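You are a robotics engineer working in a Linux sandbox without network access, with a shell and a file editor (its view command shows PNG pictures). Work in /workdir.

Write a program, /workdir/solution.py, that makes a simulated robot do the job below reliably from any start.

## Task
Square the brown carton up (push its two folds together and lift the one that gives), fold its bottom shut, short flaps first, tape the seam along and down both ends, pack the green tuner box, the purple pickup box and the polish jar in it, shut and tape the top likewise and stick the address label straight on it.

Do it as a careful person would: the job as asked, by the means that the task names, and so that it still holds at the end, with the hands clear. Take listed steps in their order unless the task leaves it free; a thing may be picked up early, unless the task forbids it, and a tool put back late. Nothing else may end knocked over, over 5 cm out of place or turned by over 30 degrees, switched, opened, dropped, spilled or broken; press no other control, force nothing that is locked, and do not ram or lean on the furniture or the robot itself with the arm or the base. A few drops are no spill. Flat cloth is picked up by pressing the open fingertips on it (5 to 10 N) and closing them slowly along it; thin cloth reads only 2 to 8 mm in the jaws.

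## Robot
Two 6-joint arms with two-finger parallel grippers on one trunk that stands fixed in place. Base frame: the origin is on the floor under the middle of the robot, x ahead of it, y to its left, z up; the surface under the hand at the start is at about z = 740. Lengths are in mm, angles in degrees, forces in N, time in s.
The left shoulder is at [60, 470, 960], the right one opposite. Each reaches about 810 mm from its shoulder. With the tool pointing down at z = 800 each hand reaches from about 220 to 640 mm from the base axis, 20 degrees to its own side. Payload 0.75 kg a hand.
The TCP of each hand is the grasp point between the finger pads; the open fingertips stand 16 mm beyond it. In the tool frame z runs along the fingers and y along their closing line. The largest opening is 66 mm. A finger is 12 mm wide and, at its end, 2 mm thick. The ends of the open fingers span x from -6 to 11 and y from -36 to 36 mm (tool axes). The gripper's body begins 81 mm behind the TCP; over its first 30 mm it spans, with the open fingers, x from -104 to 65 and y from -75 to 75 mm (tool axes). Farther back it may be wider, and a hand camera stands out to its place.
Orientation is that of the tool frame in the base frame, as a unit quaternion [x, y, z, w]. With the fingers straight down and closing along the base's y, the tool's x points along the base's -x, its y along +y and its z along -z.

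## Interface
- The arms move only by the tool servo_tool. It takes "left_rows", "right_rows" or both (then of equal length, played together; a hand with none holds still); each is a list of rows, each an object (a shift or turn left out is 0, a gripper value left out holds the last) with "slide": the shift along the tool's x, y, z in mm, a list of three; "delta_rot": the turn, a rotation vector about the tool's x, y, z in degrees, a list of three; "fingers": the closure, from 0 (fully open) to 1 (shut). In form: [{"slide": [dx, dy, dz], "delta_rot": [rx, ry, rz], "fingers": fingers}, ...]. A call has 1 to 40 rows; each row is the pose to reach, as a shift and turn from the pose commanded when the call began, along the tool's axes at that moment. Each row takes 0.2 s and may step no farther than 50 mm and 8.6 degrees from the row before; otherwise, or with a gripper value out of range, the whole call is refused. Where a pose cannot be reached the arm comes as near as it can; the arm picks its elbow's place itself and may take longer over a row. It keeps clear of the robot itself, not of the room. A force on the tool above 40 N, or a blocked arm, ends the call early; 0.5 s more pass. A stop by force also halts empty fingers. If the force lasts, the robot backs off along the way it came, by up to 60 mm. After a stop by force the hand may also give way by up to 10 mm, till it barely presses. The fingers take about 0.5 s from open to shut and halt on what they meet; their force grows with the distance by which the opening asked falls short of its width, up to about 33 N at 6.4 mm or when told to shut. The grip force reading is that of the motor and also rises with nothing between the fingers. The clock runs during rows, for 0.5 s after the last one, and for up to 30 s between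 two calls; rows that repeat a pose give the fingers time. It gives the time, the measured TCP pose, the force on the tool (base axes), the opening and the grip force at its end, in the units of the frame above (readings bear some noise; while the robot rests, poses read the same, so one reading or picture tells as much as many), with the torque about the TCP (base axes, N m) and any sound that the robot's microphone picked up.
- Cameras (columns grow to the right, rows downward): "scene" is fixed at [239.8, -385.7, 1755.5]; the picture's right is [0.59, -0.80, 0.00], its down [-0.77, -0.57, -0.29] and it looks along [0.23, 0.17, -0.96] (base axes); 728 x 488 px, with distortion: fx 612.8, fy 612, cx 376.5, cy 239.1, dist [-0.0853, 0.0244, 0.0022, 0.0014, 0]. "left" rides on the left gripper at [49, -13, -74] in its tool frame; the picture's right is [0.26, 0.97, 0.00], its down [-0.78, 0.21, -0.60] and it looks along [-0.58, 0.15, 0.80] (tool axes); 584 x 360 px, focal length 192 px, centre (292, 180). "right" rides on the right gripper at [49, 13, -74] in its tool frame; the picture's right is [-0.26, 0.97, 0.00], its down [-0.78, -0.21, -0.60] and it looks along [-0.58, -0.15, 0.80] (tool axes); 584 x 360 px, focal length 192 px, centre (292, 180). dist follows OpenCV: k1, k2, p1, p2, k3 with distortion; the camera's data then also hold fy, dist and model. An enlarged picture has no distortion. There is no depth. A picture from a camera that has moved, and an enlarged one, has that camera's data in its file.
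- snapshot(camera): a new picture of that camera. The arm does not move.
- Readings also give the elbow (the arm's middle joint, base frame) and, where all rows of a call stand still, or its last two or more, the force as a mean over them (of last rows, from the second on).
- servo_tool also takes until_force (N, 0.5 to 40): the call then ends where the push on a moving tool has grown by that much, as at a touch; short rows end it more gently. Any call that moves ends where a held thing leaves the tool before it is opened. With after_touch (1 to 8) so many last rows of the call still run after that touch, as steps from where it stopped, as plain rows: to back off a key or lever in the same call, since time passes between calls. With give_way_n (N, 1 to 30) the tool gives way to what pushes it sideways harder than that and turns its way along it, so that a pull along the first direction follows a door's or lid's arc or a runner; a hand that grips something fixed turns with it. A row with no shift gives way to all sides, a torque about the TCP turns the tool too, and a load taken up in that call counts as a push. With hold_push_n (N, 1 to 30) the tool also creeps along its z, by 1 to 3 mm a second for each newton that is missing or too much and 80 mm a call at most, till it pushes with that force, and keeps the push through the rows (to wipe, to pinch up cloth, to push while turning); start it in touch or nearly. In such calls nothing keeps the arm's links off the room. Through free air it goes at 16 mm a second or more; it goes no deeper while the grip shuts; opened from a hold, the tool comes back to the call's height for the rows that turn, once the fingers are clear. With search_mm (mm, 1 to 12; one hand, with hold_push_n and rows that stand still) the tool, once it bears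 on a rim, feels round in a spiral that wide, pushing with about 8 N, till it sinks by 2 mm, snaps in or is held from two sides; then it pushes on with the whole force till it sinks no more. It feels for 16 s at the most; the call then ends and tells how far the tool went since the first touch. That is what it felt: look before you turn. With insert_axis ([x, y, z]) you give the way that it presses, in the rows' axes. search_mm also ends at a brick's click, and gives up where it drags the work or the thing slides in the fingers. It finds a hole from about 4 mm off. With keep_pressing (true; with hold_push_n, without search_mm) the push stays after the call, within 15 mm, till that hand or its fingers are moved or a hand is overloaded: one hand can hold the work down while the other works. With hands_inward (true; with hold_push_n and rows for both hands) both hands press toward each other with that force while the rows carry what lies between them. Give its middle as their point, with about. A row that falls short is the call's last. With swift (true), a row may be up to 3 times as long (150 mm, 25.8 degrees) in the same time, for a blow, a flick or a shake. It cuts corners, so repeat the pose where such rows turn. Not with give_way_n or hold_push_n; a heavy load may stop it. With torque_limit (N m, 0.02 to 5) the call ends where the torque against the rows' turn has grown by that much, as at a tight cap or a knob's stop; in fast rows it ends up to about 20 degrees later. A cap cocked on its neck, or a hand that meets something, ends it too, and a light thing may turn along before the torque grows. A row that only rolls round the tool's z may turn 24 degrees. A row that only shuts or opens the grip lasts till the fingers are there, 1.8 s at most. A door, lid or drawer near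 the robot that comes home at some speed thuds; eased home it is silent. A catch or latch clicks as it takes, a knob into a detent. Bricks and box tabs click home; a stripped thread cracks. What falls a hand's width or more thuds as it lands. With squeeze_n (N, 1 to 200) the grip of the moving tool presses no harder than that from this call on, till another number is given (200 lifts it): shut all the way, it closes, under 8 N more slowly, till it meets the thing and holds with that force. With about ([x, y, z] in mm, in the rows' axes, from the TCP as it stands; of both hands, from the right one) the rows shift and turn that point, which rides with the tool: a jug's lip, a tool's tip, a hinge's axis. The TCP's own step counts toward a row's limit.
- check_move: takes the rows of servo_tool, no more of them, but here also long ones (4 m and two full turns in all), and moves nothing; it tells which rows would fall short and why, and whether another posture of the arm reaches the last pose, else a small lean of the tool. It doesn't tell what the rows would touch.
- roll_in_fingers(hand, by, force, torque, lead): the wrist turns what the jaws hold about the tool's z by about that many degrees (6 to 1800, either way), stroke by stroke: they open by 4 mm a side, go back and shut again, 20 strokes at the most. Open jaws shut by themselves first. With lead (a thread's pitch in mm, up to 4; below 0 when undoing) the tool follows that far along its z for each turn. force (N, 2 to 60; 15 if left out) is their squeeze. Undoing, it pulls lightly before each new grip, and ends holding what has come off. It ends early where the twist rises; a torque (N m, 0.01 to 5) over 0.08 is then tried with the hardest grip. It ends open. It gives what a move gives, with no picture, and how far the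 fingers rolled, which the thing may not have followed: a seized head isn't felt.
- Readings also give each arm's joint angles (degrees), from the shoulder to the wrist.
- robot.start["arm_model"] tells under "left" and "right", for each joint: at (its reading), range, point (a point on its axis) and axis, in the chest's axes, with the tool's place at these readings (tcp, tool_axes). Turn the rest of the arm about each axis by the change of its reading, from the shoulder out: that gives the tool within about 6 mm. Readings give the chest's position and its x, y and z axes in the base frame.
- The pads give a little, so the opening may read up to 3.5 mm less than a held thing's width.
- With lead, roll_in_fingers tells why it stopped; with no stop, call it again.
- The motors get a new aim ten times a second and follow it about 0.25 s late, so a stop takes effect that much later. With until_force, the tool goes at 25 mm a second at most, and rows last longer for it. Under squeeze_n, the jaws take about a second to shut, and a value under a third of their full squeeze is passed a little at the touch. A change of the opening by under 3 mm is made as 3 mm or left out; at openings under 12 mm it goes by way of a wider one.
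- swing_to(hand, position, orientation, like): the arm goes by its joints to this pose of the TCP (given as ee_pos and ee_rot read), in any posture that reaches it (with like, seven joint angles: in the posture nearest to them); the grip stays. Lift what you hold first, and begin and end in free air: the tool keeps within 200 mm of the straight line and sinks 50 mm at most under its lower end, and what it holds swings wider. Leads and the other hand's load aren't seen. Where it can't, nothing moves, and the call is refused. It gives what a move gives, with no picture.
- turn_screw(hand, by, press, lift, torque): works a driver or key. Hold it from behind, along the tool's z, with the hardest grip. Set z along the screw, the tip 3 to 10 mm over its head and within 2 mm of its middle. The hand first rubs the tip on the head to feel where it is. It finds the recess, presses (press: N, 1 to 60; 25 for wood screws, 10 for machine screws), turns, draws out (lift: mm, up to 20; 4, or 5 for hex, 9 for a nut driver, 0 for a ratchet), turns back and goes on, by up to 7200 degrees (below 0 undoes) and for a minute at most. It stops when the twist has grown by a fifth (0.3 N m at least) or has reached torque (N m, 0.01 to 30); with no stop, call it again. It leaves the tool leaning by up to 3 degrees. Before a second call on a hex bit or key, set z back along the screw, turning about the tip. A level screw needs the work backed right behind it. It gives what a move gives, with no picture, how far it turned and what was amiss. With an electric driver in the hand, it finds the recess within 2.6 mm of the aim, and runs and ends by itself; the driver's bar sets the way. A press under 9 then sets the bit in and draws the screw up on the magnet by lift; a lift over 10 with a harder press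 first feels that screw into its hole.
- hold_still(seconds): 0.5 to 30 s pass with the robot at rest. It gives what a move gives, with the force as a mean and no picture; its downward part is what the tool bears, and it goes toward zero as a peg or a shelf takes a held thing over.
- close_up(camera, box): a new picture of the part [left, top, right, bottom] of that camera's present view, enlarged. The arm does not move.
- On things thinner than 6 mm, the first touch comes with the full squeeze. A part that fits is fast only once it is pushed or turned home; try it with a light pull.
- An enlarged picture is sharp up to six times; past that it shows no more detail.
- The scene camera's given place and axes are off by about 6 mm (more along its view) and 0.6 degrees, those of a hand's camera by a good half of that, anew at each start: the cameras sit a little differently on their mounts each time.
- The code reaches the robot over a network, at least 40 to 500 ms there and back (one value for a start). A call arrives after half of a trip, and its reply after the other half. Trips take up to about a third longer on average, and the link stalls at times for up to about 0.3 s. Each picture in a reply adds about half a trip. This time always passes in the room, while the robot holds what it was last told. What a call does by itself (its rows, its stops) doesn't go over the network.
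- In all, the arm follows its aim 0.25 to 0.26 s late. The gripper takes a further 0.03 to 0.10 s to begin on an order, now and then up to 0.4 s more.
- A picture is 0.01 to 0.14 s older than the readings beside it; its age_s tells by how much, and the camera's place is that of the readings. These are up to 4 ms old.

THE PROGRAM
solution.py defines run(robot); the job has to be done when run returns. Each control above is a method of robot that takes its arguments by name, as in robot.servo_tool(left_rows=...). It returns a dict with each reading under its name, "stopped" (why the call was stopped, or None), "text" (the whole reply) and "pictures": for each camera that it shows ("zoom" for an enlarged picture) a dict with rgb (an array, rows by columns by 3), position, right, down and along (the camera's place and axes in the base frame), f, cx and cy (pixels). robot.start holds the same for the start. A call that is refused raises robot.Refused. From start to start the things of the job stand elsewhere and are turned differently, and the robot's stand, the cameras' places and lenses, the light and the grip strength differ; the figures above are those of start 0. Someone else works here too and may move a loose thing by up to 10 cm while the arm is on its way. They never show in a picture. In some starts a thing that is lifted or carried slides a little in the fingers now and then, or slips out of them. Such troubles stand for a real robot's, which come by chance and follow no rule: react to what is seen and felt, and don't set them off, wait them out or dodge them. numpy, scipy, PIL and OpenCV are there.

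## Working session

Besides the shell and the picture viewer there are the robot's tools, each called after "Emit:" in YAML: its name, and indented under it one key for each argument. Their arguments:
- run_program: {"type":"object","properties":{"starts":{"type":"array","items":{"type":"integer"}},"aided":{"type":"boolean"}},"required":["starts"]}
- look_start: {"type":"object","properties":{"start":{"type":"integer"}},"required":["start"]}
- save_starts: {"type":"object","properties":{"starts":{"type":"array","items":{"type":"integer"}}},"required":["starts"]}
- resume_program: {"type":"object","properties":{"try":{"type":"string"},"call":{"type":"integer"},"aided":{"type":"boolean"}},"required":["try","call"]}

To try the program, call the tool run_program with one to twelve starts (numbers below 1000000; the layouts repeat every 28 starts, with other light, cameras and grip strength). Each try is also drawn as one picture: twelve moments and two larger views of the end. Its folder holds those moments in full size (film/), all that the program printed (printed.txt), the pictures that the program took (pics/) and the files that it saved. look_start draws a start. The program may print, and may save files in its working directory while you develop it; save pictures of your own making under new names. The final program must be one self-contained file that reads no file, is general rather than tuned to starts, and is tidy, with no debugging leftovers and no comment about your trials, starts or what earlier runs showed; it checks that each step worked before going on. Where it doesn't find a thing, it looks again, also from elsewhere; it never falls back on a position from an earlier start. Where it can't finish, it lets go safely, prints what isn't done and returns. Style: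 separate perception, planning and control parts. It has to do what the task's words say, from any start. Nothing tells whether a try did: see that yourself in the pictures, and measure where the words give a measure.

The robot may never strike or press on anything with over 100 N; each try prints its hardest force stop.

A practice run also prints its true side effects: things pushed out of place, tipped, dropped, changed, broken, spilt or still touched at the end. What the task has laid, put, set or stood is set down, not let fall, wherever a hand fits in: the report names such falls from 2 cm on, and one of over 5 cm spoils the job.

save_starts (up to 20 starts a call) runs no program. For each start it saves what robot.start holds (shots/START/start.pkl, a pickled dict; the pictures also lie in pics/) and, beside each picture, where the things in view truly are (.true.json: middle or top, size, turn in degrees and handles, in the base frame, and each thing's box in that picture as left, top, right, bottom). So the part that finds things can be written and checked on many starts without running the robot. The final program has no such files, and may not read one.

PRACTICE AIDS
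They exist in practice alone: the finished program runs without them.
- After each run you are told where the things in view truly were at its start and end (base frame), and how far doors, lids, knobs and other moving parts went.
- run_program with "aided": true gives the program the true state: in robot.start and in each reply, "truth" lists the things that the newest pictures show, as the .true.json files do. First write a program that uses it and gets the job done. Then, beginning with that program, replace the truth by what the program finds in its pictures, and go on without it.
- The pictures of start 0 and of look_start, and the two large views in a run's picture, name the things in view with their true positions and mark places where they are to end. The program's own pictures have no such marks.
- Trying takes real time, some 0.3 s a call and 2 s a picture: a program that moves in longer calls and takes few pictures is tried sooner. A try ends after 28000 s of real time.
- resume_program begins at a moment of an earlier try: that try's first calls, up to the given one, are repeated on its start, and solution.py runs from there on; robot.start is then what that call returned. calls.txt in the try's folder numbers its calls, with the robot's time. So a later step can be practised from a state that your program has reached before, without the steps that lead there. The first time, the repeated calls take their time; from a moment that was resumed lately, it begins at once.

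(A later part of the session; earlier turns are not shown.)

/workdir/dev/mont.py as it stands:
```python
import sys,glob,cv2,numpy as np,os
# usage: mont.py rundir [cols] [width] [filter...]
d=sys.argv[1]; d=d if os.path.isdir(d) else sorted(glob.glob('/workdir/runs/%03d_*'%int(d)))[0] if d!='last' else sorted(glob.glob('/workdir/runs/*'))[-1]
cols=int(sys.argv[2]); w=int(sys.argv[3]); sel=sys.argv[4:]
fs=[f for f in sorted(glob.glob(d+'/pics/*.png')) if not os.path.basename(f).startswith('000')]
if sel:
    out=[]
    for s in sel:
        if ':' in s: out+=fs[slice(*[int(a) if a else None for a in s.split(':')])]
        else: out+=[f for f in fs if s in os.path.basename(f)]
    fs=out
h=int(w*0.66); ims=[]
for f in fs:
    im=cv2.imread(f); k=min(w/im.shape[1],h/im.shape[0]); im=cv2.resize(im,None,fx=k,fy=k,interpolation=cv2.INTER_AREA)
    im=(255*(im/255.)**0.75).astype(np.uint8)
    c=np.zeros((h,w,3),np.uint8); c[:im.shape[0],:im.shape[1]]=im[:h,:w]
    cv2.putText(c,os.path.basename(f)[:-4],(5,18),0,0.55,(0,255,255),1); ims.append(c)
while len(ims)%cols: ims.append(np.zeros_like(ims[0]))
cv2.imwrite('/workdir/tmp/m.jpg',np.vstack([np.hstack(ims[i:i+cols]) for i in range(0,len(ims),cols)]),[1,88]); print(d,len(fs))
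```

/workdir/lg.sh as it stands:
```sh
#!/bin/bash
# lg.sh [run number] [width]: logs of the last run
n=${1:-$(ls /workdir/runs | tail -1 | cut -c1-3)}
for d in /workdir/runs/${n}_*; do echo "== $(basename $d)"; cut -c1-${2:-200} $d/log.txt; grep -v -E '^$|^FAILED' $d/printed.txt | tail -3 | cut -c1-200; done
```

Emit:
resume_program:
  try: "053_start44"
  call: 37
  aided: true

```text
start 44: the program ran to its end; ended at 89 s after 5 calls; force stops 0; side effects: pc tuners is still touched; pc tuners does not stay where it was left; picture: runs/054_start44/film.png
truly, at the start (base frame, mm): brown carton middle [358.0, -65.0, 742.0], turned -89.0 degrees; green tuner box middle [417.0, 122.0, 757.0], turned 1.0 degrees; brown carton inside top [313.0, -65.0, 828.0], turned -89.0 degrees; purple pickup box middle [308.0, 157.0, 759.0], turned -82.0 degrees; polish jar middle [442.0, 275.0, 761.0], turned -12.0 degrees; address label middle [557.0, 112.0, 815.0], turned -81.0 degrees; brown carton left wall middle [357.0, -30.0, 749.0], turned to 2.0 degrees (shut 90.0, open 0.0); brown carton left bottom flap middle [267.0, -31.0, 749.0], turned to 0.0 degrees (shut 90.0, open 0.0); brown carton front bottom flap middle [264.0, -66.0, 742.0], turned to 0.0 degrees (shut 90.0, open 0.0); brown carton back wall middle [359.0, -235.0, 752.0], turned to 178.0 degrees (shut 90.0, open 0.0); brown carton left top flap middle [447.0, -29.0, 749.0], turned to 0.0 degrees (shut 90.0, open 0.0); brown carton front top flap middle [451.0, -64.0, 742.0], turned to 0.0 degrees (shut 90.0, open 0.0); brown carton back bottom flap middle [266.0, -236.0, 752.0], turned to 0.0 degrees (shut 90.0, open 0.0); brown carton back top flap middle [453.0, -234.0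, 752.0], turned to 0.0 degrees (shut 90.0, open 0.0); label feeder middle [616.0, 122.0, 777.0], turned -81.0 degrees
truly, at the end (base frame, mm): green tuner box middle [-99.0, -3.0, 878.0], turned -90.0 degrees; brown carton inside top [313.0, -65.0, 828.0], turned -89.0 degrees; purple pickup box middle [308.0, 157.0, 759.0], turned -82.0 degrees; polish jar middle [442.0, 275.0, 761.0], turned -12.0 degrees; address label middle [557.0, 112.0, 815.0], turned -81.0 degrees; red tape gun middle [446.0, -545.0, 769.0], turned -1.0 degrees; brown carton left bottom flap middle [267.0, -31.0, 749.0], turned to 0.0 degrees (shut 90.0, open 0.0); brown carton front bottom flap middle [264.0, -66.0, 742.0], turned to 0.0 degrees (shut 90.0, open 0.0)
truly, parts that move: brown carton left wall turns from 90 (shut) to 0 (open) degrees: 2 at the start, 2 to 2 on the way, 2 at the end; brown carton left bottom flap turns from 90 (shut) to 0 (open) degrees: 0 at the start, 0 to 0 on the way, 0 at the end; brown carton front bottom flap turns from 90 (shut) to 0 (open) degrees: 0 at the start, 0 to 0 on the way, 0 at the end; brown carton back wall turns from 90 (shut) to 0 (open) degrees: 178 at the start, 178 to 178 on the way, 178 at the end; brown carton left top flap turns from 90 (shut) to 0 (open) degrees: 0 at the start, 0 to 0 on the way, 0 at the end; brown carton front top flap turns from 90 (shut) to 0 (open) degrees: 0 at the start, 0 to 0 on the way, 0 at the end; brown carton back bottom flap turns from 90 (shut) to 0 (open) degrees: 0 at the start, 0 to 0 on the way, 0 at the end; brown carton back top flap turns from 90 (shut) to 0 (open) degrees: 0 at the start, 0 to 0 on the way, 0 at the end
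```

```bash
cd /workdir; ./lg.sh "" 400; python3 dev/mont.py last 2 700
```

```text
== 054_start44
[-98.4, -2.1, 914.6] [109.4, 31.1, 0.0, 72.9, -2.2, 75.9, 20.9]
every row is in reach
t: 88.5
left_ee_pos: [-100.5, -5.6, 893.3]
left_ee_rot: [0.703, 0.711, -0.015, 0.027]
left_force: [-2.6, -1.9, 3.2]
left_torque: [0.31, -0.08, 0.05]
left_grip_width: 49.6
left_gripper_force: 24.1
left_joint angles: [109.5, 31.3, 0.0, 76.6, -2.2, 69.3, 20.7]
left_elbow: [-9.0, 275.2, 1184.9]
right_ee_pos: [306.5, -548.8, 1117.1]
right_ee_rot: [0.086, 0.987, -0.012, 0.135]
right_force: [-2.0, 0.6, -0.8]
right_torque: [-0.06, -0.05, -0.04]
right_grip_width: 65.9
right_gripper_force: 0.1
right_joint angles: [-19.7, -28.1, 0.0, 107.2, 2.6, 85.6, -9.7]
right_elbow: [-24.1, -440.0, 1253.0]
left joints allow a turn about the tool's z of: [0.0, 0.0]
chest position: [0.0, -0.0, 960.0]
chest axes: [[1.0, 0.0, 0.0], [0.0, 1.0, 0.0], [0.0, 0.0, 1.0]]
     ~ x_probe done #1 t=87 cpu 0: wall -
/workdir/runs/054_start44 3
```

```bash
cd /workdir; ls; wc -l dev/*.py; cat dev/base.py
```

```text
__pycache__
dev
dry.py
lg.sh
mk.py
mk.sh
pics
runs
shots
sim.sh
solution.py
start0
tmp
   355 dev/base.py
   253 dev/base_old.py
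    26 dev/bird.py
    27 dev/camerr.py
   115 dev/dbg.py
     4 dev/dry_more.py
    18 dev/e1.py
     6 dev/e2.py
    11 dev/e3.py
    12 dev/e4.py
    35 dev/e5.py
    18 dev/e6.py
    23 dev/e7.py
    16 dev/e8.py
   217 dev/eye.py
   155 dev/find.py
    48 dev/fitcam.py
    27 dev/fitcam2.py
    32 dev/fitj.py
    30 dev/fitj2.py
    91 dev/geo.py
    20 dev/gun0.py
    23 dev/gungeo.py
   286 dev/job.py
    16 dev/lay.py
    19 dev/mont.py
   180 dev/plan.py
    10 dev/plat.py
   181 dev/shape.py
   104 dev/sq.py
    49 dev/t1.py
    30 dev/t2.py
    26 dev/t3.py
    13 dev/t4.py
    21 dev/t5.py
    20 dev/t6.py
    13 dev/t7.py
    13 dev/viewcal.py
     5 dev/x.py
     7 dev/x2.py
  2555 total
import copy
import re

import numpy as np
import cv2
from scipy.optimize import least_squares
from scipy.spatial.transform import Rotation

HANDS = ('left', 'right')
SIDE = {'left': 1.0, 'right': -1.0}
TABLE = 740.0
X, Y, Z = np.eye(3)


def vec(*a):
    return np.array(a, float)


def unit(v):
    v = np.asarray(v, float)
    return v / np.linalg.norm(v)


def rot(axis, deg):
    return Rotation.from_rotvec(unit(axis) * np.radians(deg)).as_matrix()


def rotvec(R):
    return np.degrees(Rotation.from_matrix(R).as_rotvec())


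def from_rotvec(v):
    return Rotation.from_rotvec(np.radians(v)).as_matrix()


def pose(p=(0, 0, 0), R=None):
    T = np.eye(4)
    T[:3, 3] = p
    if R is not None:
        T[:3, :3] = R
    return T


def inv(T):
    return pose(-T[:3, :3].T @ T[:3, 3], T[:3, :3].T)


def apply(T, P):
    return np.asarray(P, float) @ T[:3, :3].T + T[:3, 3]


def shifted(T, d):
    return pose(T[:3, 3] + d, T[:3, :3])


def aim(along, closing):
    """Tool axes with the fingers along one direction and the jaws' line nearest to another."""
    z = unit(along)
    y = unit(np.asarray(closing, float) - z * np.dot(closing, z))
    return np.column_stack([np.cross(y, z), y, z])


def blend(A, B, t):
    return pose(A[:3, 3] * (1 - t) + B[:3, 3] * t,
                A[:3, :3] @ from_rotvec(t * rotvec(A[:3, :3].T @ B[:3, :3])))


def gap(A, B):
    return np.linalg.norm(A[:3, 3] - B[:3, 3]), np.linalg.norm(rotvec(A[:3, :3].T @ B[:3, :3]))


LOW = vec(-175, -104, 2, -175, -105, -175)
HIGH = vec(175, 70, 178, 175, 126, 175)
UPPER, FORE, HAND = vec(60, 0, 300), 300.0, 200.0


def rz(d):
    c, s = np.cos(np.radians(d)), np.sin(np.radians(d))
    return np.array([[c, -s, 0], [s, c, 0], [0, 0, 1.0]])


def ry(d):
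    c, s = np.cos(np.radians(d)), np.sin(np.radians(d))
    return np.array([[c, 0, s], [0, 1.0, 0], [-s, 0, c]])


def links(hand, q):
    """Frames of the upper arm, the forearm, the wrist and the tool."""
    s = SIDE[hand]
    base = rz(-s * q[0])
    upper = pose((60, 470 * s, 960), base @ ry(q[1]))
    fore = pose(apply(upper, UPPER), base @ ry(q[1] + q[2]))
    wrist = pose(apply(fore, (0, 0, FORE)), fore[:3, :3] @ rz(-s * q[3]) @ ry(q[4]))
    tool = pose(apply(wrist, (0, 0, HAND)), wrist[:3, :3] @ rz(-s * q[5]))
    return upper, fore, wrist, tool


def forward(hand, q):
    return links(hand, q)[3]


def postures(hand, T):
    """Joint angles that give a tool pose, whether within the joints' ranges or not."""
    s = SIDE[hand]
    w = T[:3, 3] - HAND * T[:3, 2] - (60, 470 * s, 960)
    q1 = -s * np.degrees(np.arctan2(w[1], w[0]))
    r, a = np.hypot(w[0], w[1]), np.linalg.norm(UPPER)
    d = np.hypot(r, w[2])
    c = (d * d - a * a - FORE * FORE) / (2 * a * FORE)
    if abs(c) > 1:
        return []
    bend = np.arccos(c)
    lean = np.arctan2(r, w[2]) - np.arctan2(FORE * np.sin(bend), a + FORE * np.cos(bend))
    crank = np.arctan2(UPPER[0], UPPER[2])
    q2, q3 = np.degrees(lean - crank), np.degrees(bend + crank)
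    M = (rz(-s * q1) @ ry(q2 + q3)).T @ T[:3, :3]
    out = []
    for k in (1, -1):
        q5 = k * np.degrees(np.arccos(np.clip(M[2, 2], -1, 1)))
        q4 = np.degrees(np.arctan2(k * M[1, 2], k * M[0, 2]))
        q6 = np.degrees(np.arctan2(k * M[2, 1], -k * M[2, 0]))
        out.append(vec(q1, q2, q3, -s * q4, q5, -s * q6))
    return out


def margin(q):
    return float(np.min(np.minimum(q - LOW, HIGH - q)))


def posture(hand, T):
    """The joint angles for a tool pose, with the wrist bent the usual way if its ranges allow."""
    for q in postures(hand, T):
        if margin(q) > 0:
            return q
    raise Trouble('the %s hand cannot reach' % hand)


def line(A, B, mm=30.0, deg=7.0):
    d, a = gap(A, B)
    n = max(1, int(np.ceil(max(d / mm, a / deg))))
    return [blend(A, B, (i + 1) / n) for i in range(n)]


class Trouble(Exception):
    """A step that did not work."""


def follow(hand, path, q):
    """The joint angles along a path for an arm that begins at q; None where it is out of reach."""
    out = []
    for T in path:
        qs = postures(hand, T)
        if not qs:
            return None
        q = min(qs, key=lambda c: np.abs(c - q)[3:].sum())
        out.append(q)
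    return np.array(out)


STIFFNESS = vec(2.5, 5.0, 4.0, 1.0, 1.5, 0.5)


def torques(hand, q, loads):
    """Joint torques in N m from forces, each given as (link, point in the link's frame, force)."""
    frames, s = links(hand, q), SIDE[hand]
    upper, fore, wrist, tool = frames
    axes = np.array([-s * Z, upper[:3, 1], upper[:3, 1], -s * fore[:3, 2], wrist[:3, 1], -s * tool[:3, 2]])
    points = np.array([F[:3, 3] for F in (upper, upper, fore, wrist, wrist, tool)])
    total = np.zeros(6)
    for link, point, force in loads:
        n = (2, 4, 5, 6)[link]
        total[:n] += (axes * np.cross(apply(frames[link], point) - points, force)).sum(1)[:n] / 1000
    return total


WEIGHTS = [(0, (20, 0, 205), -7.75 * Z), (1, (0, 0, 186), -7.16 * Z), (2, (0, 0, 46), -1.13 * Z), (3, (-5, 0, -90), -5.89 * Z)]


def refined(hand, q, position):
    """Joint readings, made to agree with the finer reading of the hand's position."""
    p = forward(hand, q)[:3, 3]
    J = np.column_stack([(forward(hand, q + 0.1 * e)[:3, 3] - p) / 0.1 for e in np.eye(6)])
    return q + J.T @ np.linalg.solve(J @ J.T + np.eye(3), np.asarray(position, float) - p)


class Arm:
    """One arm: where it truly is, where it is wanted, and the order that makes up for offsets, sag and friction."""

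    def __init__(self, hand):
        self.hand = hand
        self.offset = np.zeros(6)
        self.bias = np.zeros(6)
        self.drag = np.zeros(6)
        self.push, self.point, self.load = np.zeros(3), vec(0, 0, 16), []
        self.read = self.want = self.sent = None
        self.in_step = False

    @property
    def q(self):
        return self.read + self.offset

    @property
    def at(self):
        return forward(self.hand, self.q)

    @property
    def goal(self):
        return forward(self.hand, self.want)

    @property
    def lag(self):
        return self.goal[:3, 3] - self.at[:3, 3]

    def stay(self):
        self.want, self.sent, self.drag, self.push = self.q, forward(self.hand, self.read), np.zeros(6), np.zeros(3)
        self.in_step = False

    def order(self, q, drag, push):
        weight = torques(self.hand, q, WEIGHTS)
        sag = vec(0, 0.17, -0.1, 0, 0, 0) - vec(0, 0.25, 0, 0.79, 1.0, 0) * weight
        friction = vec(0.2, 0.56 + 0.07 * abs(weight[1]), 0.4, 0.23, 0.24, 0.2)
        effort = torques(self.hand, q, [(3, self.point, push)] + self.load) / STIFFNESS
        return np.clip(q - self.offset + sag + effort + self.bias + drag * friction, LOW + 0.3, HIGH - 0.3)

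    def orders(self, qs, pushes):
        want, drag, out = self.want, self.drag, []
        for q, push in zip(qs, pushes):
            drag = np.clip(drag + (q - want) / 0.25, -1, 1)
            want = q
            out.append((want, drag, push, forward(self.hand, self.order(q, drag, push))))
        return out


class Rig:
    """The two arms, driven by true poses."""

    def __init__(self, robot):
        self.robot = robot
        self.arm = {h: Arm(h) for h in HANDS}
        self.take(robot.start)
        for arm in self.arm.values():
            arm.stay()

    def take(self, reply):
        self.reply = reply
        for h, arm in self.arm.items():
            arm.read = refined(h, np.delete(np.array(reply[h + '_joint angles'], float), 2), reply[h + '_ee_pos'])
            arm.force = np.array(reply.get(h + '_mean force', reply[h + '_force']), float)
            arm.width = reply[h + '_grip_width']
        return reply

    def goal(self, hand):
        return self.arm[hand].goal

    def at(self, hand):
        return self.arm[hand].at

    def play(self, paths, fingers=None, **options):
        """Takes the hands through their poses, one pose a row."""
        joints = {}
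        for h, path in paths.items():
            qs = follow(h, path, self.arm[h].want)
            if qs is None or min(margin(q) for q in qs) < 0 or np.abs(np.diff(np.vstack([self.arm[h].want, qs]), axis=0)).max() > 90:
                print('unreachable', h, None if qs is None else np.vstack([self.arm[h].want, qs]).round().astype(int))
                raise Trouble('the %s hand cannot reach' % h)
            joints[h] = list(qs)
        return self.drive(joints, fingers, **options)

    def drive(self, joints, fingers=None, push=None, loose=False, **options):
        """Plays joint angles; push gives the force that a hand is to exert at the end, or one for each row."""
        n, plan = max(len(qs) for qs in joints.values()), {}
        for h, qs in joints.items():
            arm = self.arm[h]
            forces = np.asarray((push or {}).get(h, arm.push), float)
            forces = np.linspace(arm.push, forces, n + 1)[1:] if forces.ndim == 1 else forces
            plan[h] = arm.orders(qs + qs[-1:] * (n - len(qs)), forces)
        steps, grips, last = [], [], {h: self.arm[h].sent for h in plan}
        for i in range(n):
            k = max(len(line(last[h], plan[h][i][3], 48.0, 8.3)) for h in plan)
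            steps += [{h: (*plan[h][i][:3], blend(last[h], plan[h][i][3], (j + 1) / k)) for h in plan} for j in range(k)]
            grips += [{h: {'fingers': float(np.ravel(f)[min(i, np.size(f) - 1)])} for h, f in (fingers or {}).items()}] * k
            last = {h: plan[h][i][3] for h in plan}
        first = 0
        while first < len(steps):
            part, rows = steps[first:first + 40], {}
            for h in plan:
                moves = [inv(self.arm[h].sent) @ step[h][3] for step in part]
                rows[h + '_rows'] = [{'slide': D[:3, 3].tolist(), 'delta_rot': rotvec(D[:3, :3]).tolist(), **grip.get(h, {})}
                                     for D, grip in zip(moves, grips[first:])]
            reply = self.take(self.robot.servo_tool(**rows, **options))
            stop = reply['stopped']
            row = re.search(r'row (\d+)', stop or '')
            done = min(int(row.group(1)), len(part)) if row else len(part)
            first += done
            for h in plan:
                arm = self.arm[h]
                arm.want, arm.drag, arm.push, arm.sent = part[done - 1][h]
                if stop and (len(plan) == 1 or h in stop or not row):
                    arm.stay()
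            if stop and not (loose and 'left the tool' in stop):
                break
        return reply

    def move(self, hand, *targets, mm=30.0, deg=7.0, fingers=None, push=None, **options):
        path = route(self.goal(hand), targets, mm, deg)
        return self.play({hand: path}, None if fingers is None else {hand: fingers}, push=None if push is None else {hand: push}, **options)

    def touch(self, hand, way, distance, give=4.0, step=3.0):
        """Steps on from free air till the hand stays behind by give; tells whether it met something."""
        arm, way = self.arm[hand], unit(way)
        least = np.inf
        for _ in range(int(np.ceil(distance / step))):
            self.move(hand, shifted(arm.goal, step * way))
            least = min(least, arm.lag @ way)
            if self.reply['stopped'] or arm.lag @ way > least + give:
                return True
        return False

    def both(self, L, R, mm=30.0, deg=7.0, fingers=None, **options):
        ends = {'left': L, 'right': R}
        n = max(len(line(self.goal(h), T, mm, deg)) for h, T in ends.items())
        return self.play({h: [blend(self.goal(h), T, (i + 1) / n) for i in range(n)] for h, T in ends.items()}, fingers, **options)

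    def grip(self, hand, closure, rows=3, **options):
        return self.drive({hand: [self.arm[hand].want] * rows}, {hand: closure}, **options)

    def swing(self, hand, q):
        arm = self.arm[hand]
        drag = np.clip((q - arm.q) / 0.25, -1, 1)
        order = arm.order(q, drag, np.zeros(3))
        T = forward(hand, order)
        reply = self.take(self.robot.swing_to(hand=hand, position=T[:3, 3].tolist(), like=np.insert(order, 2, 0.0).tolist(),
                                              orientation=Rotation.from_matrix(T[:3, :3]).as_quat().tolist()))
        arm.want, arm.drag, arm.push, arm.sent, arm.in_step = q, drag, np.zeros(3), T, True
        if reply['stopped']:
            arm.stay()
        return reply

    def trim(self, hand):
        """In free air: takes what the arm still lags, as under a load, into its later orders."""
        arm = self.arm[hand]
        arm.bias = np.clip(arm.bias + arm.want - arm.q, -6, 6)


def route(A, targets, mm=30.0, deg=7.0):
    path = []
    for B in targets:
        path += line(A, B, mm, deg)
        A = B
    return path


def tip_pose(P, R):
    """The tool pose that has the fingertips' middle at P."""
    return pose(np.asarray(P, float) - 16.0 * R[:, 2], R)
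```

```bash
cd /workdir; cat dev/shape.py dev/geo.py
```

```text
def lattice(xs, ys, zs):
    return np.array(np.meshgrid(xs, ys, zs), float).reshape(3, -1).T


def cuboid(size, middle=(0, 0, 0)):
    return lattice(*[(-s / 2, s / 2) for s in size]) + middle


def cylinder(radius, low, high, n=20):
    a = np.linspace(0, 2 * np.pi, n, endpoint=False)
    return np.array([(radius * np.cos(t), radius * np.sin(t), z) for t in a for z in (low, high)])


def place(x, y, yaw, z=TABLE):
    return pose((x, y, z), rz(yaw))


def heading(v):
    return np.degrees(np.arctan2(v[1], v[0]))


def wrapped(angle, period=360.0):
    return (angle + period / 2) % period - period / 2


LENGTH, WIDTH, WALL, FLAP, CARD = 240.0, 170.0, 101.0, 85.5, 3.5
SIDES = ('left', 'front', 'right', 'back')


def wall_frames(corner):
    """Frames in the middle of the carton's walls (x along the wall, y inward, z toward the upper flaps) and their lengths.

    The carton's own frame has x along the seam toward the left and y toward the front wall; corner is 90 when it is square.
    """
    c, s = WIDTH / 2 * np.cos(np.radians(corner)), WIDTH / 2 * np.sin(np.radians(corner))
    ends = np.array([(LENGTH / 2 - c, -s, 0), (LENGTH / 2 + c, s, 0), (c - LENGTH / 2, s, 0), (-LENGTH / 2 - c, -s, 0)])
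    return [(pose((a + b) / 2, rz(heading(b - a))) @ pose((0, -CARD / 2, 0)), length)
            for a, b, length in zip(ends, np.roll(ends, -1, axis=0), (WIDTH, LENGTH) * 2)]


def hinge_height(length):
    return 51.0 if length == LENGTH else 47.0


def carton_solids(K, corner, upper, lower):
    """The twelve panels of the carton; upper and lower give the angles by which its flaps are folded in."""
    out = []
    for (F, length), up, down in zip(wall_frames(corner), upper, lower):
        h = hinge_height(length)
        out.append(apply(K @ F, cuboid((length, CARD, 2 * h))))
        for k, angle in ((1, up), (-1, down)):
            c, s = np.cos(np.radians(angle)), np.sin(np.radians(angle))
            panel = cuboid((length - 3, CARD, FLAP), (0, 0, FLAP / 2)) @ np.array([[1, 0, 0], [0, c, -s], [0, s, c]])
            out.append(apply(K @ F, (panel + (0, 0, h)) * (1, 1, k)))
    return out


def lying_frame(x, y, yaw, corner):
    """The carton's frame when its front wall lies at this place on the table, the bottom flaps toward the robot."""
    c, s = WIDTH / 2 * np.cos(np.radians(corner)), WIDTH / 2 * np.sin(np.radians(corner))
    return place(x, y, yaw) @ pose((0, -c, CARD + s), np.column_stack([Y, -Z, -X]))


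class Carton:
    """The carton: values are x, y, its turn, its corner's angle and the angles of the upper flaps; z tells how it stands."""

    name = 'carton'
    LYING, BOTTOM_UP, TOP_UP = TABLE, TABLE + 136.5, TABLE + 53.5

    def __init__(self, values=None, z=TABLE):
        self.values, self.z = None if values is None else np.array(values, float), z

    @property
    def base(self):
        return place(*self.values[:3])

    @property
    def frame(self):
        x, y, yaw, corner = self.values[:4]
        return lying_frame(x, y, yaw, corner) if self.z == self.LYING else place(x, y, yaw + 90, self.z)

    @property
    def seam(self):
        """The frame in the middle of the upper opening, at the height of the short flaps' hinges."""
        return self.frame @ pose((0, 0, hinge_height(WIDTH)))

    def hinge(self, side):
        """The frame on an upper flap's hinge: x along it, y inward, z up."""
        F, length = wall_frames(self.values[3])[SIDES.index(side)]
        return self.frame @ F @ pose((0, 0, hinge_height(length)))

    @property
    def solids(self):
        return carton_solids(self.frame, self.values[3], self.values[4:], [90.0 * (self.z == self.TOP_UP)] * 4)

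    def parts(self, values):
        return {'brown': Carton(values, self.z).solids}

    @property
    def blocks(self):
        P = apply(inv(self.base), np.vstack(self.solids))
        return [Block(self.base @ pose((P.min(0) + P.max(0)) / 2), np.ptp(P, axis=0))]


ITEMS = {'green tuner box': (115.0, 50.0, 34.0), 'purple pickup box': (90.0, 52.0, 38.0), 'polish jar': (52.0, 52.0, 42.0)}
FEEDER, LABEL = (120.0, 118.0, 75.0), (46.0, 76.0, 0.4)
HANDLE = cuboid((129, 18, 29), (-125, -24, 0))
ROLL = cylinder(52.5, -23, 25, 24) + (0, 1.5, 0)
ROLLER = vec(105.7, -62.3, 0)
GUN = np.vstack([cylinder(54, -29, 29, 8), lattice((94, 118), (-74, -38), (-29, 29)), lattice((-193, -130), (-33, -11), (-18, 18))])


def item_solids(name, T):
    size = ITEMS[name]
    return [apply(T, cylinder(size[0] / 2, 0, size[2]) if name == 'polish jar' else cuboid(size, (0, 0, size[2] / 2)))]


def finger_points(opening, side):
    return np.vstack([lattice((-3 - 0.25 * d, 11 + 0.24 * d), [side * (opening / 2 + w) for w in (0, 2 + 0.36 * d)], (16 - d,))
                      for d in (0, 20, 42, 65)])


BODY = np.vstack([lattice((-25, 25), (-75, -38, 0, 38, 75), (-72, -97)),
                  lattice((-104, -65), (-22, 22), (-81, -108, -135)),
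                  lattice((45, 66), (-22, 22), (-66, -86)),
                  lattice((-32, 32), (-28, 28), (-120, -160, -200, -225))])
FOREARM = lattice((-30, 30), (-30, 30), (0, 75, 150, 225, 290))


def hand_points(opening=66.0):
    """Points on the outside of a hand, in the tool frame."""
    return np.vstack([finger_points(opening, -1), finger_points(opening, 1), BODY])


class Block:
    """An obstacle: a box given by the pose of its middle and its size."""

    def __init__(self, T, size):
        self.T, self.half = T, np.asarray(size, float) / 2

    def distance(self, points):
        d = np.abs((points - self.T[:3, 3]) @ self.T[:3, :3]) - self.half
        return np.linalg.norm(np.maximum(d, 0), axis=-1) + np.minimum(d.max(axis=-1), 0)

    @property
    def corners(self):
        return apply(self.T, cuboid(2 * self.half))


def standing_block(T, size):
    return Block(T @ pose((0, 0, size[2] / 2)), size)


SHELF = 833.0
PLATFORM = Block(pose((-120, 0, SHELF - 200)), (600, 1180, 400))
TOP = Block(pose((600, 0, TABLE - 100)), (900, 2400, 200))


def column(hand):
    return Block(pose((60, 470 * SIDE[hand], 900)), (150, 150, 180))


def arm_blocks(hand, q):
    upper, fore, _, tool = links(hand, q)
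    return [Block(upper @ pose((15, 0, 150)), (110, 80, 380)), Block(fore @ pose((0, 0, 150)), (70, 75, 340)),
            Block(tool @ pose((-19, 0, -105)), (172, 50, 75)), Block(tool @ pose((0, 0, -85)), (52, 152, 30)),
            Block(tool @ pose((0, 0, -28)), (44, 100, 88)), Block(tool @ pose((0, 0, -165)), (66, 60, 130))]


def direction(azimuth, down=0.0):
    return rz(azimuth) @ ry(down) @ X


def level(azimuth, down, roll=0.0):
    """Tool axes with the fingers pointing this way and the jaws level, the camera under them; then rolled."""
    return aim(direction(azimuth, down), direction(azimuth + 90)) @ rz(roll)


def leaning(way, angle):
    """The direction that leans from straight down toward a level direction by this angle."""
    return -Z * np.cos(np.radians(angle)) + unit(way) * np.sin(np.radians(angle))
def clearance(path, blocks, opening=66.0):
    points = hand_points(opening)
    points = np.vstack([apply(T, points) for T in path])
    return min([999.0] + [float(b.distance(points).min()) for b in blocks])


def ease(hand, path, flip=0):
    """How far, in degrees, an arm stays from its limits, its own body and a straight wrist along a path; below 0: out of reach."""
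    first = postures(hand, path[0])
    qs = follow(hand, path, first[flip]) if first else None
    if qs is None or min(margin(q) for q in qs) < 0.5:
        return -99.0
    points = np.vstack([apply(T, hand_points()) for T in path])
    own = np.hypot(points[:, 0] - 60, points[:, 1] - 470 * SIDE[hand]).min() - 95
    step = np.abs(np.diff(qs, axis=0)).max() if len(qs) > 1 else 0
    return min(min(margin(q) for q in qs), (qs[:, 2].min() - 18), 160 - qs[:, 2].max(), np.abs(qs[:, 4]).min() - 4,
               PLATFORM.distance(points).min() - 8, own, 60 - step)


def carton_block(U, height=89.0):
    """The standing carton, from the frame on its upper hinges, with the flaps that high over them."""
    tall = U[2, 3] + height - TABLE
    return Block(U @ pose((0, 0, height - tall / 2)), (250, 180, tall))


def way_round(hand, qa, qb, blocks, room=25.0, held=None):
    """Joint angles that take an arm from qa to qb clear of the obstacles."""
    points = hand_points() if held is None else np.vstack([hand_points(), held])
    blocks = blocks + [TOP, PLATFORM, column(hand)]

    def free(q):
        _, fore, _, tool = links(hand, q)
        P = np.vstack([apply(tool, points), apply(fore, FOREARM)])
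        return np.array([b.distance(P).min() for b in blocks]), tool[:3, 3]

    (ca, pa), (cb, pb) = free(qa), free(qb)

    def steps(a, b):
        n = int(np.ceil(np.max(np.abs(b - a) / (3, 3, 4, 6, 6, 6)))) + 1
        return np.linspace(a, b, n + 1)[1:]

    def passable(a, b):
        qs = steps(a, b)
        for q in qs[np.argsort(np.arange(len(qs)) % 4, kind='stable')]:
            c, p = free(q)
            need = np.minimum(room, np.minimum(ca + 0.15 * np.linalg.norm(p - pa), cb + 0.15 * np.linalg.norm(p - pb)) - 3)
            if (c < need).any():
                return False
        return True

    def length(qs):
        return np.linalg.norm(np.diff(qs, axis=0) * (1, 1, 1, 0.6, 0.6, 0.4), axis=1).sum()

    if passable(qa, qb):
        return list(steps(qa, qb))
    rng = np.random.default_rng(0)
    low, high = vec(-25, -45, 20, -150, 8, -172), vec(115, 68, 150, 150, 122, 172)
    for spread in (0.5, 1.0, 1.6):
        near = [[q] + [v for v in (np.clip(q + spread * rng.normal((0, -14, 0, 0, -8, 0), (16, 14, 14, 14, 22, 14)), low, high)
                                   for _ in range(30)) if passable(q, v)] for q in (qa, qb)]
        for way in sorted(([qa, a, b, qb] for a in near[0] for b in near[1]), key=length)[:150]:
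            if passable(way[1], way[2]):
                return [q for a, b in zip(way, way[1:]) if a is not b for q in steps(a, b)]
    raise Trouble('the %s arm finds no way round' % hand)


def looking(hand, target, azimuth, down, distance, roll=0.0):
    """The pose in which a hand's camera sees a target beyond the fingertips, along the given direction."""
    R = level(azimuth, down, roll) @ ry(9)
    return pose(np.asarray(target, float) - distance * direction(azimuth, down) - R @ vec(49, -13 * SIDE[hand], -74), R)


def bearing(hand, point):
    return heading(np.asarray(point)[:2] - (60, 470 * SIDE[hand]))


def shortfall(value, enough, least):
    """0 where a margin is enough, 1 where it is the least that will do, and steeply more below that."""
    return (max(enough - value, 0) / (enough - least)) ** 2


def strain(hand, path):
    return shortfall(ease(hand, path), 20, 3)


def best(options, cost, what, limit=4.0):
    """The option of the least cost, which has to be under the limit."""
    value, option = min(((cost(o), o) for o in options), key=lambda pair: pair[0], default=(np.inf, None))
    if value > limit:
        raise Trouble('no way to %s' % what)
    return option
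```

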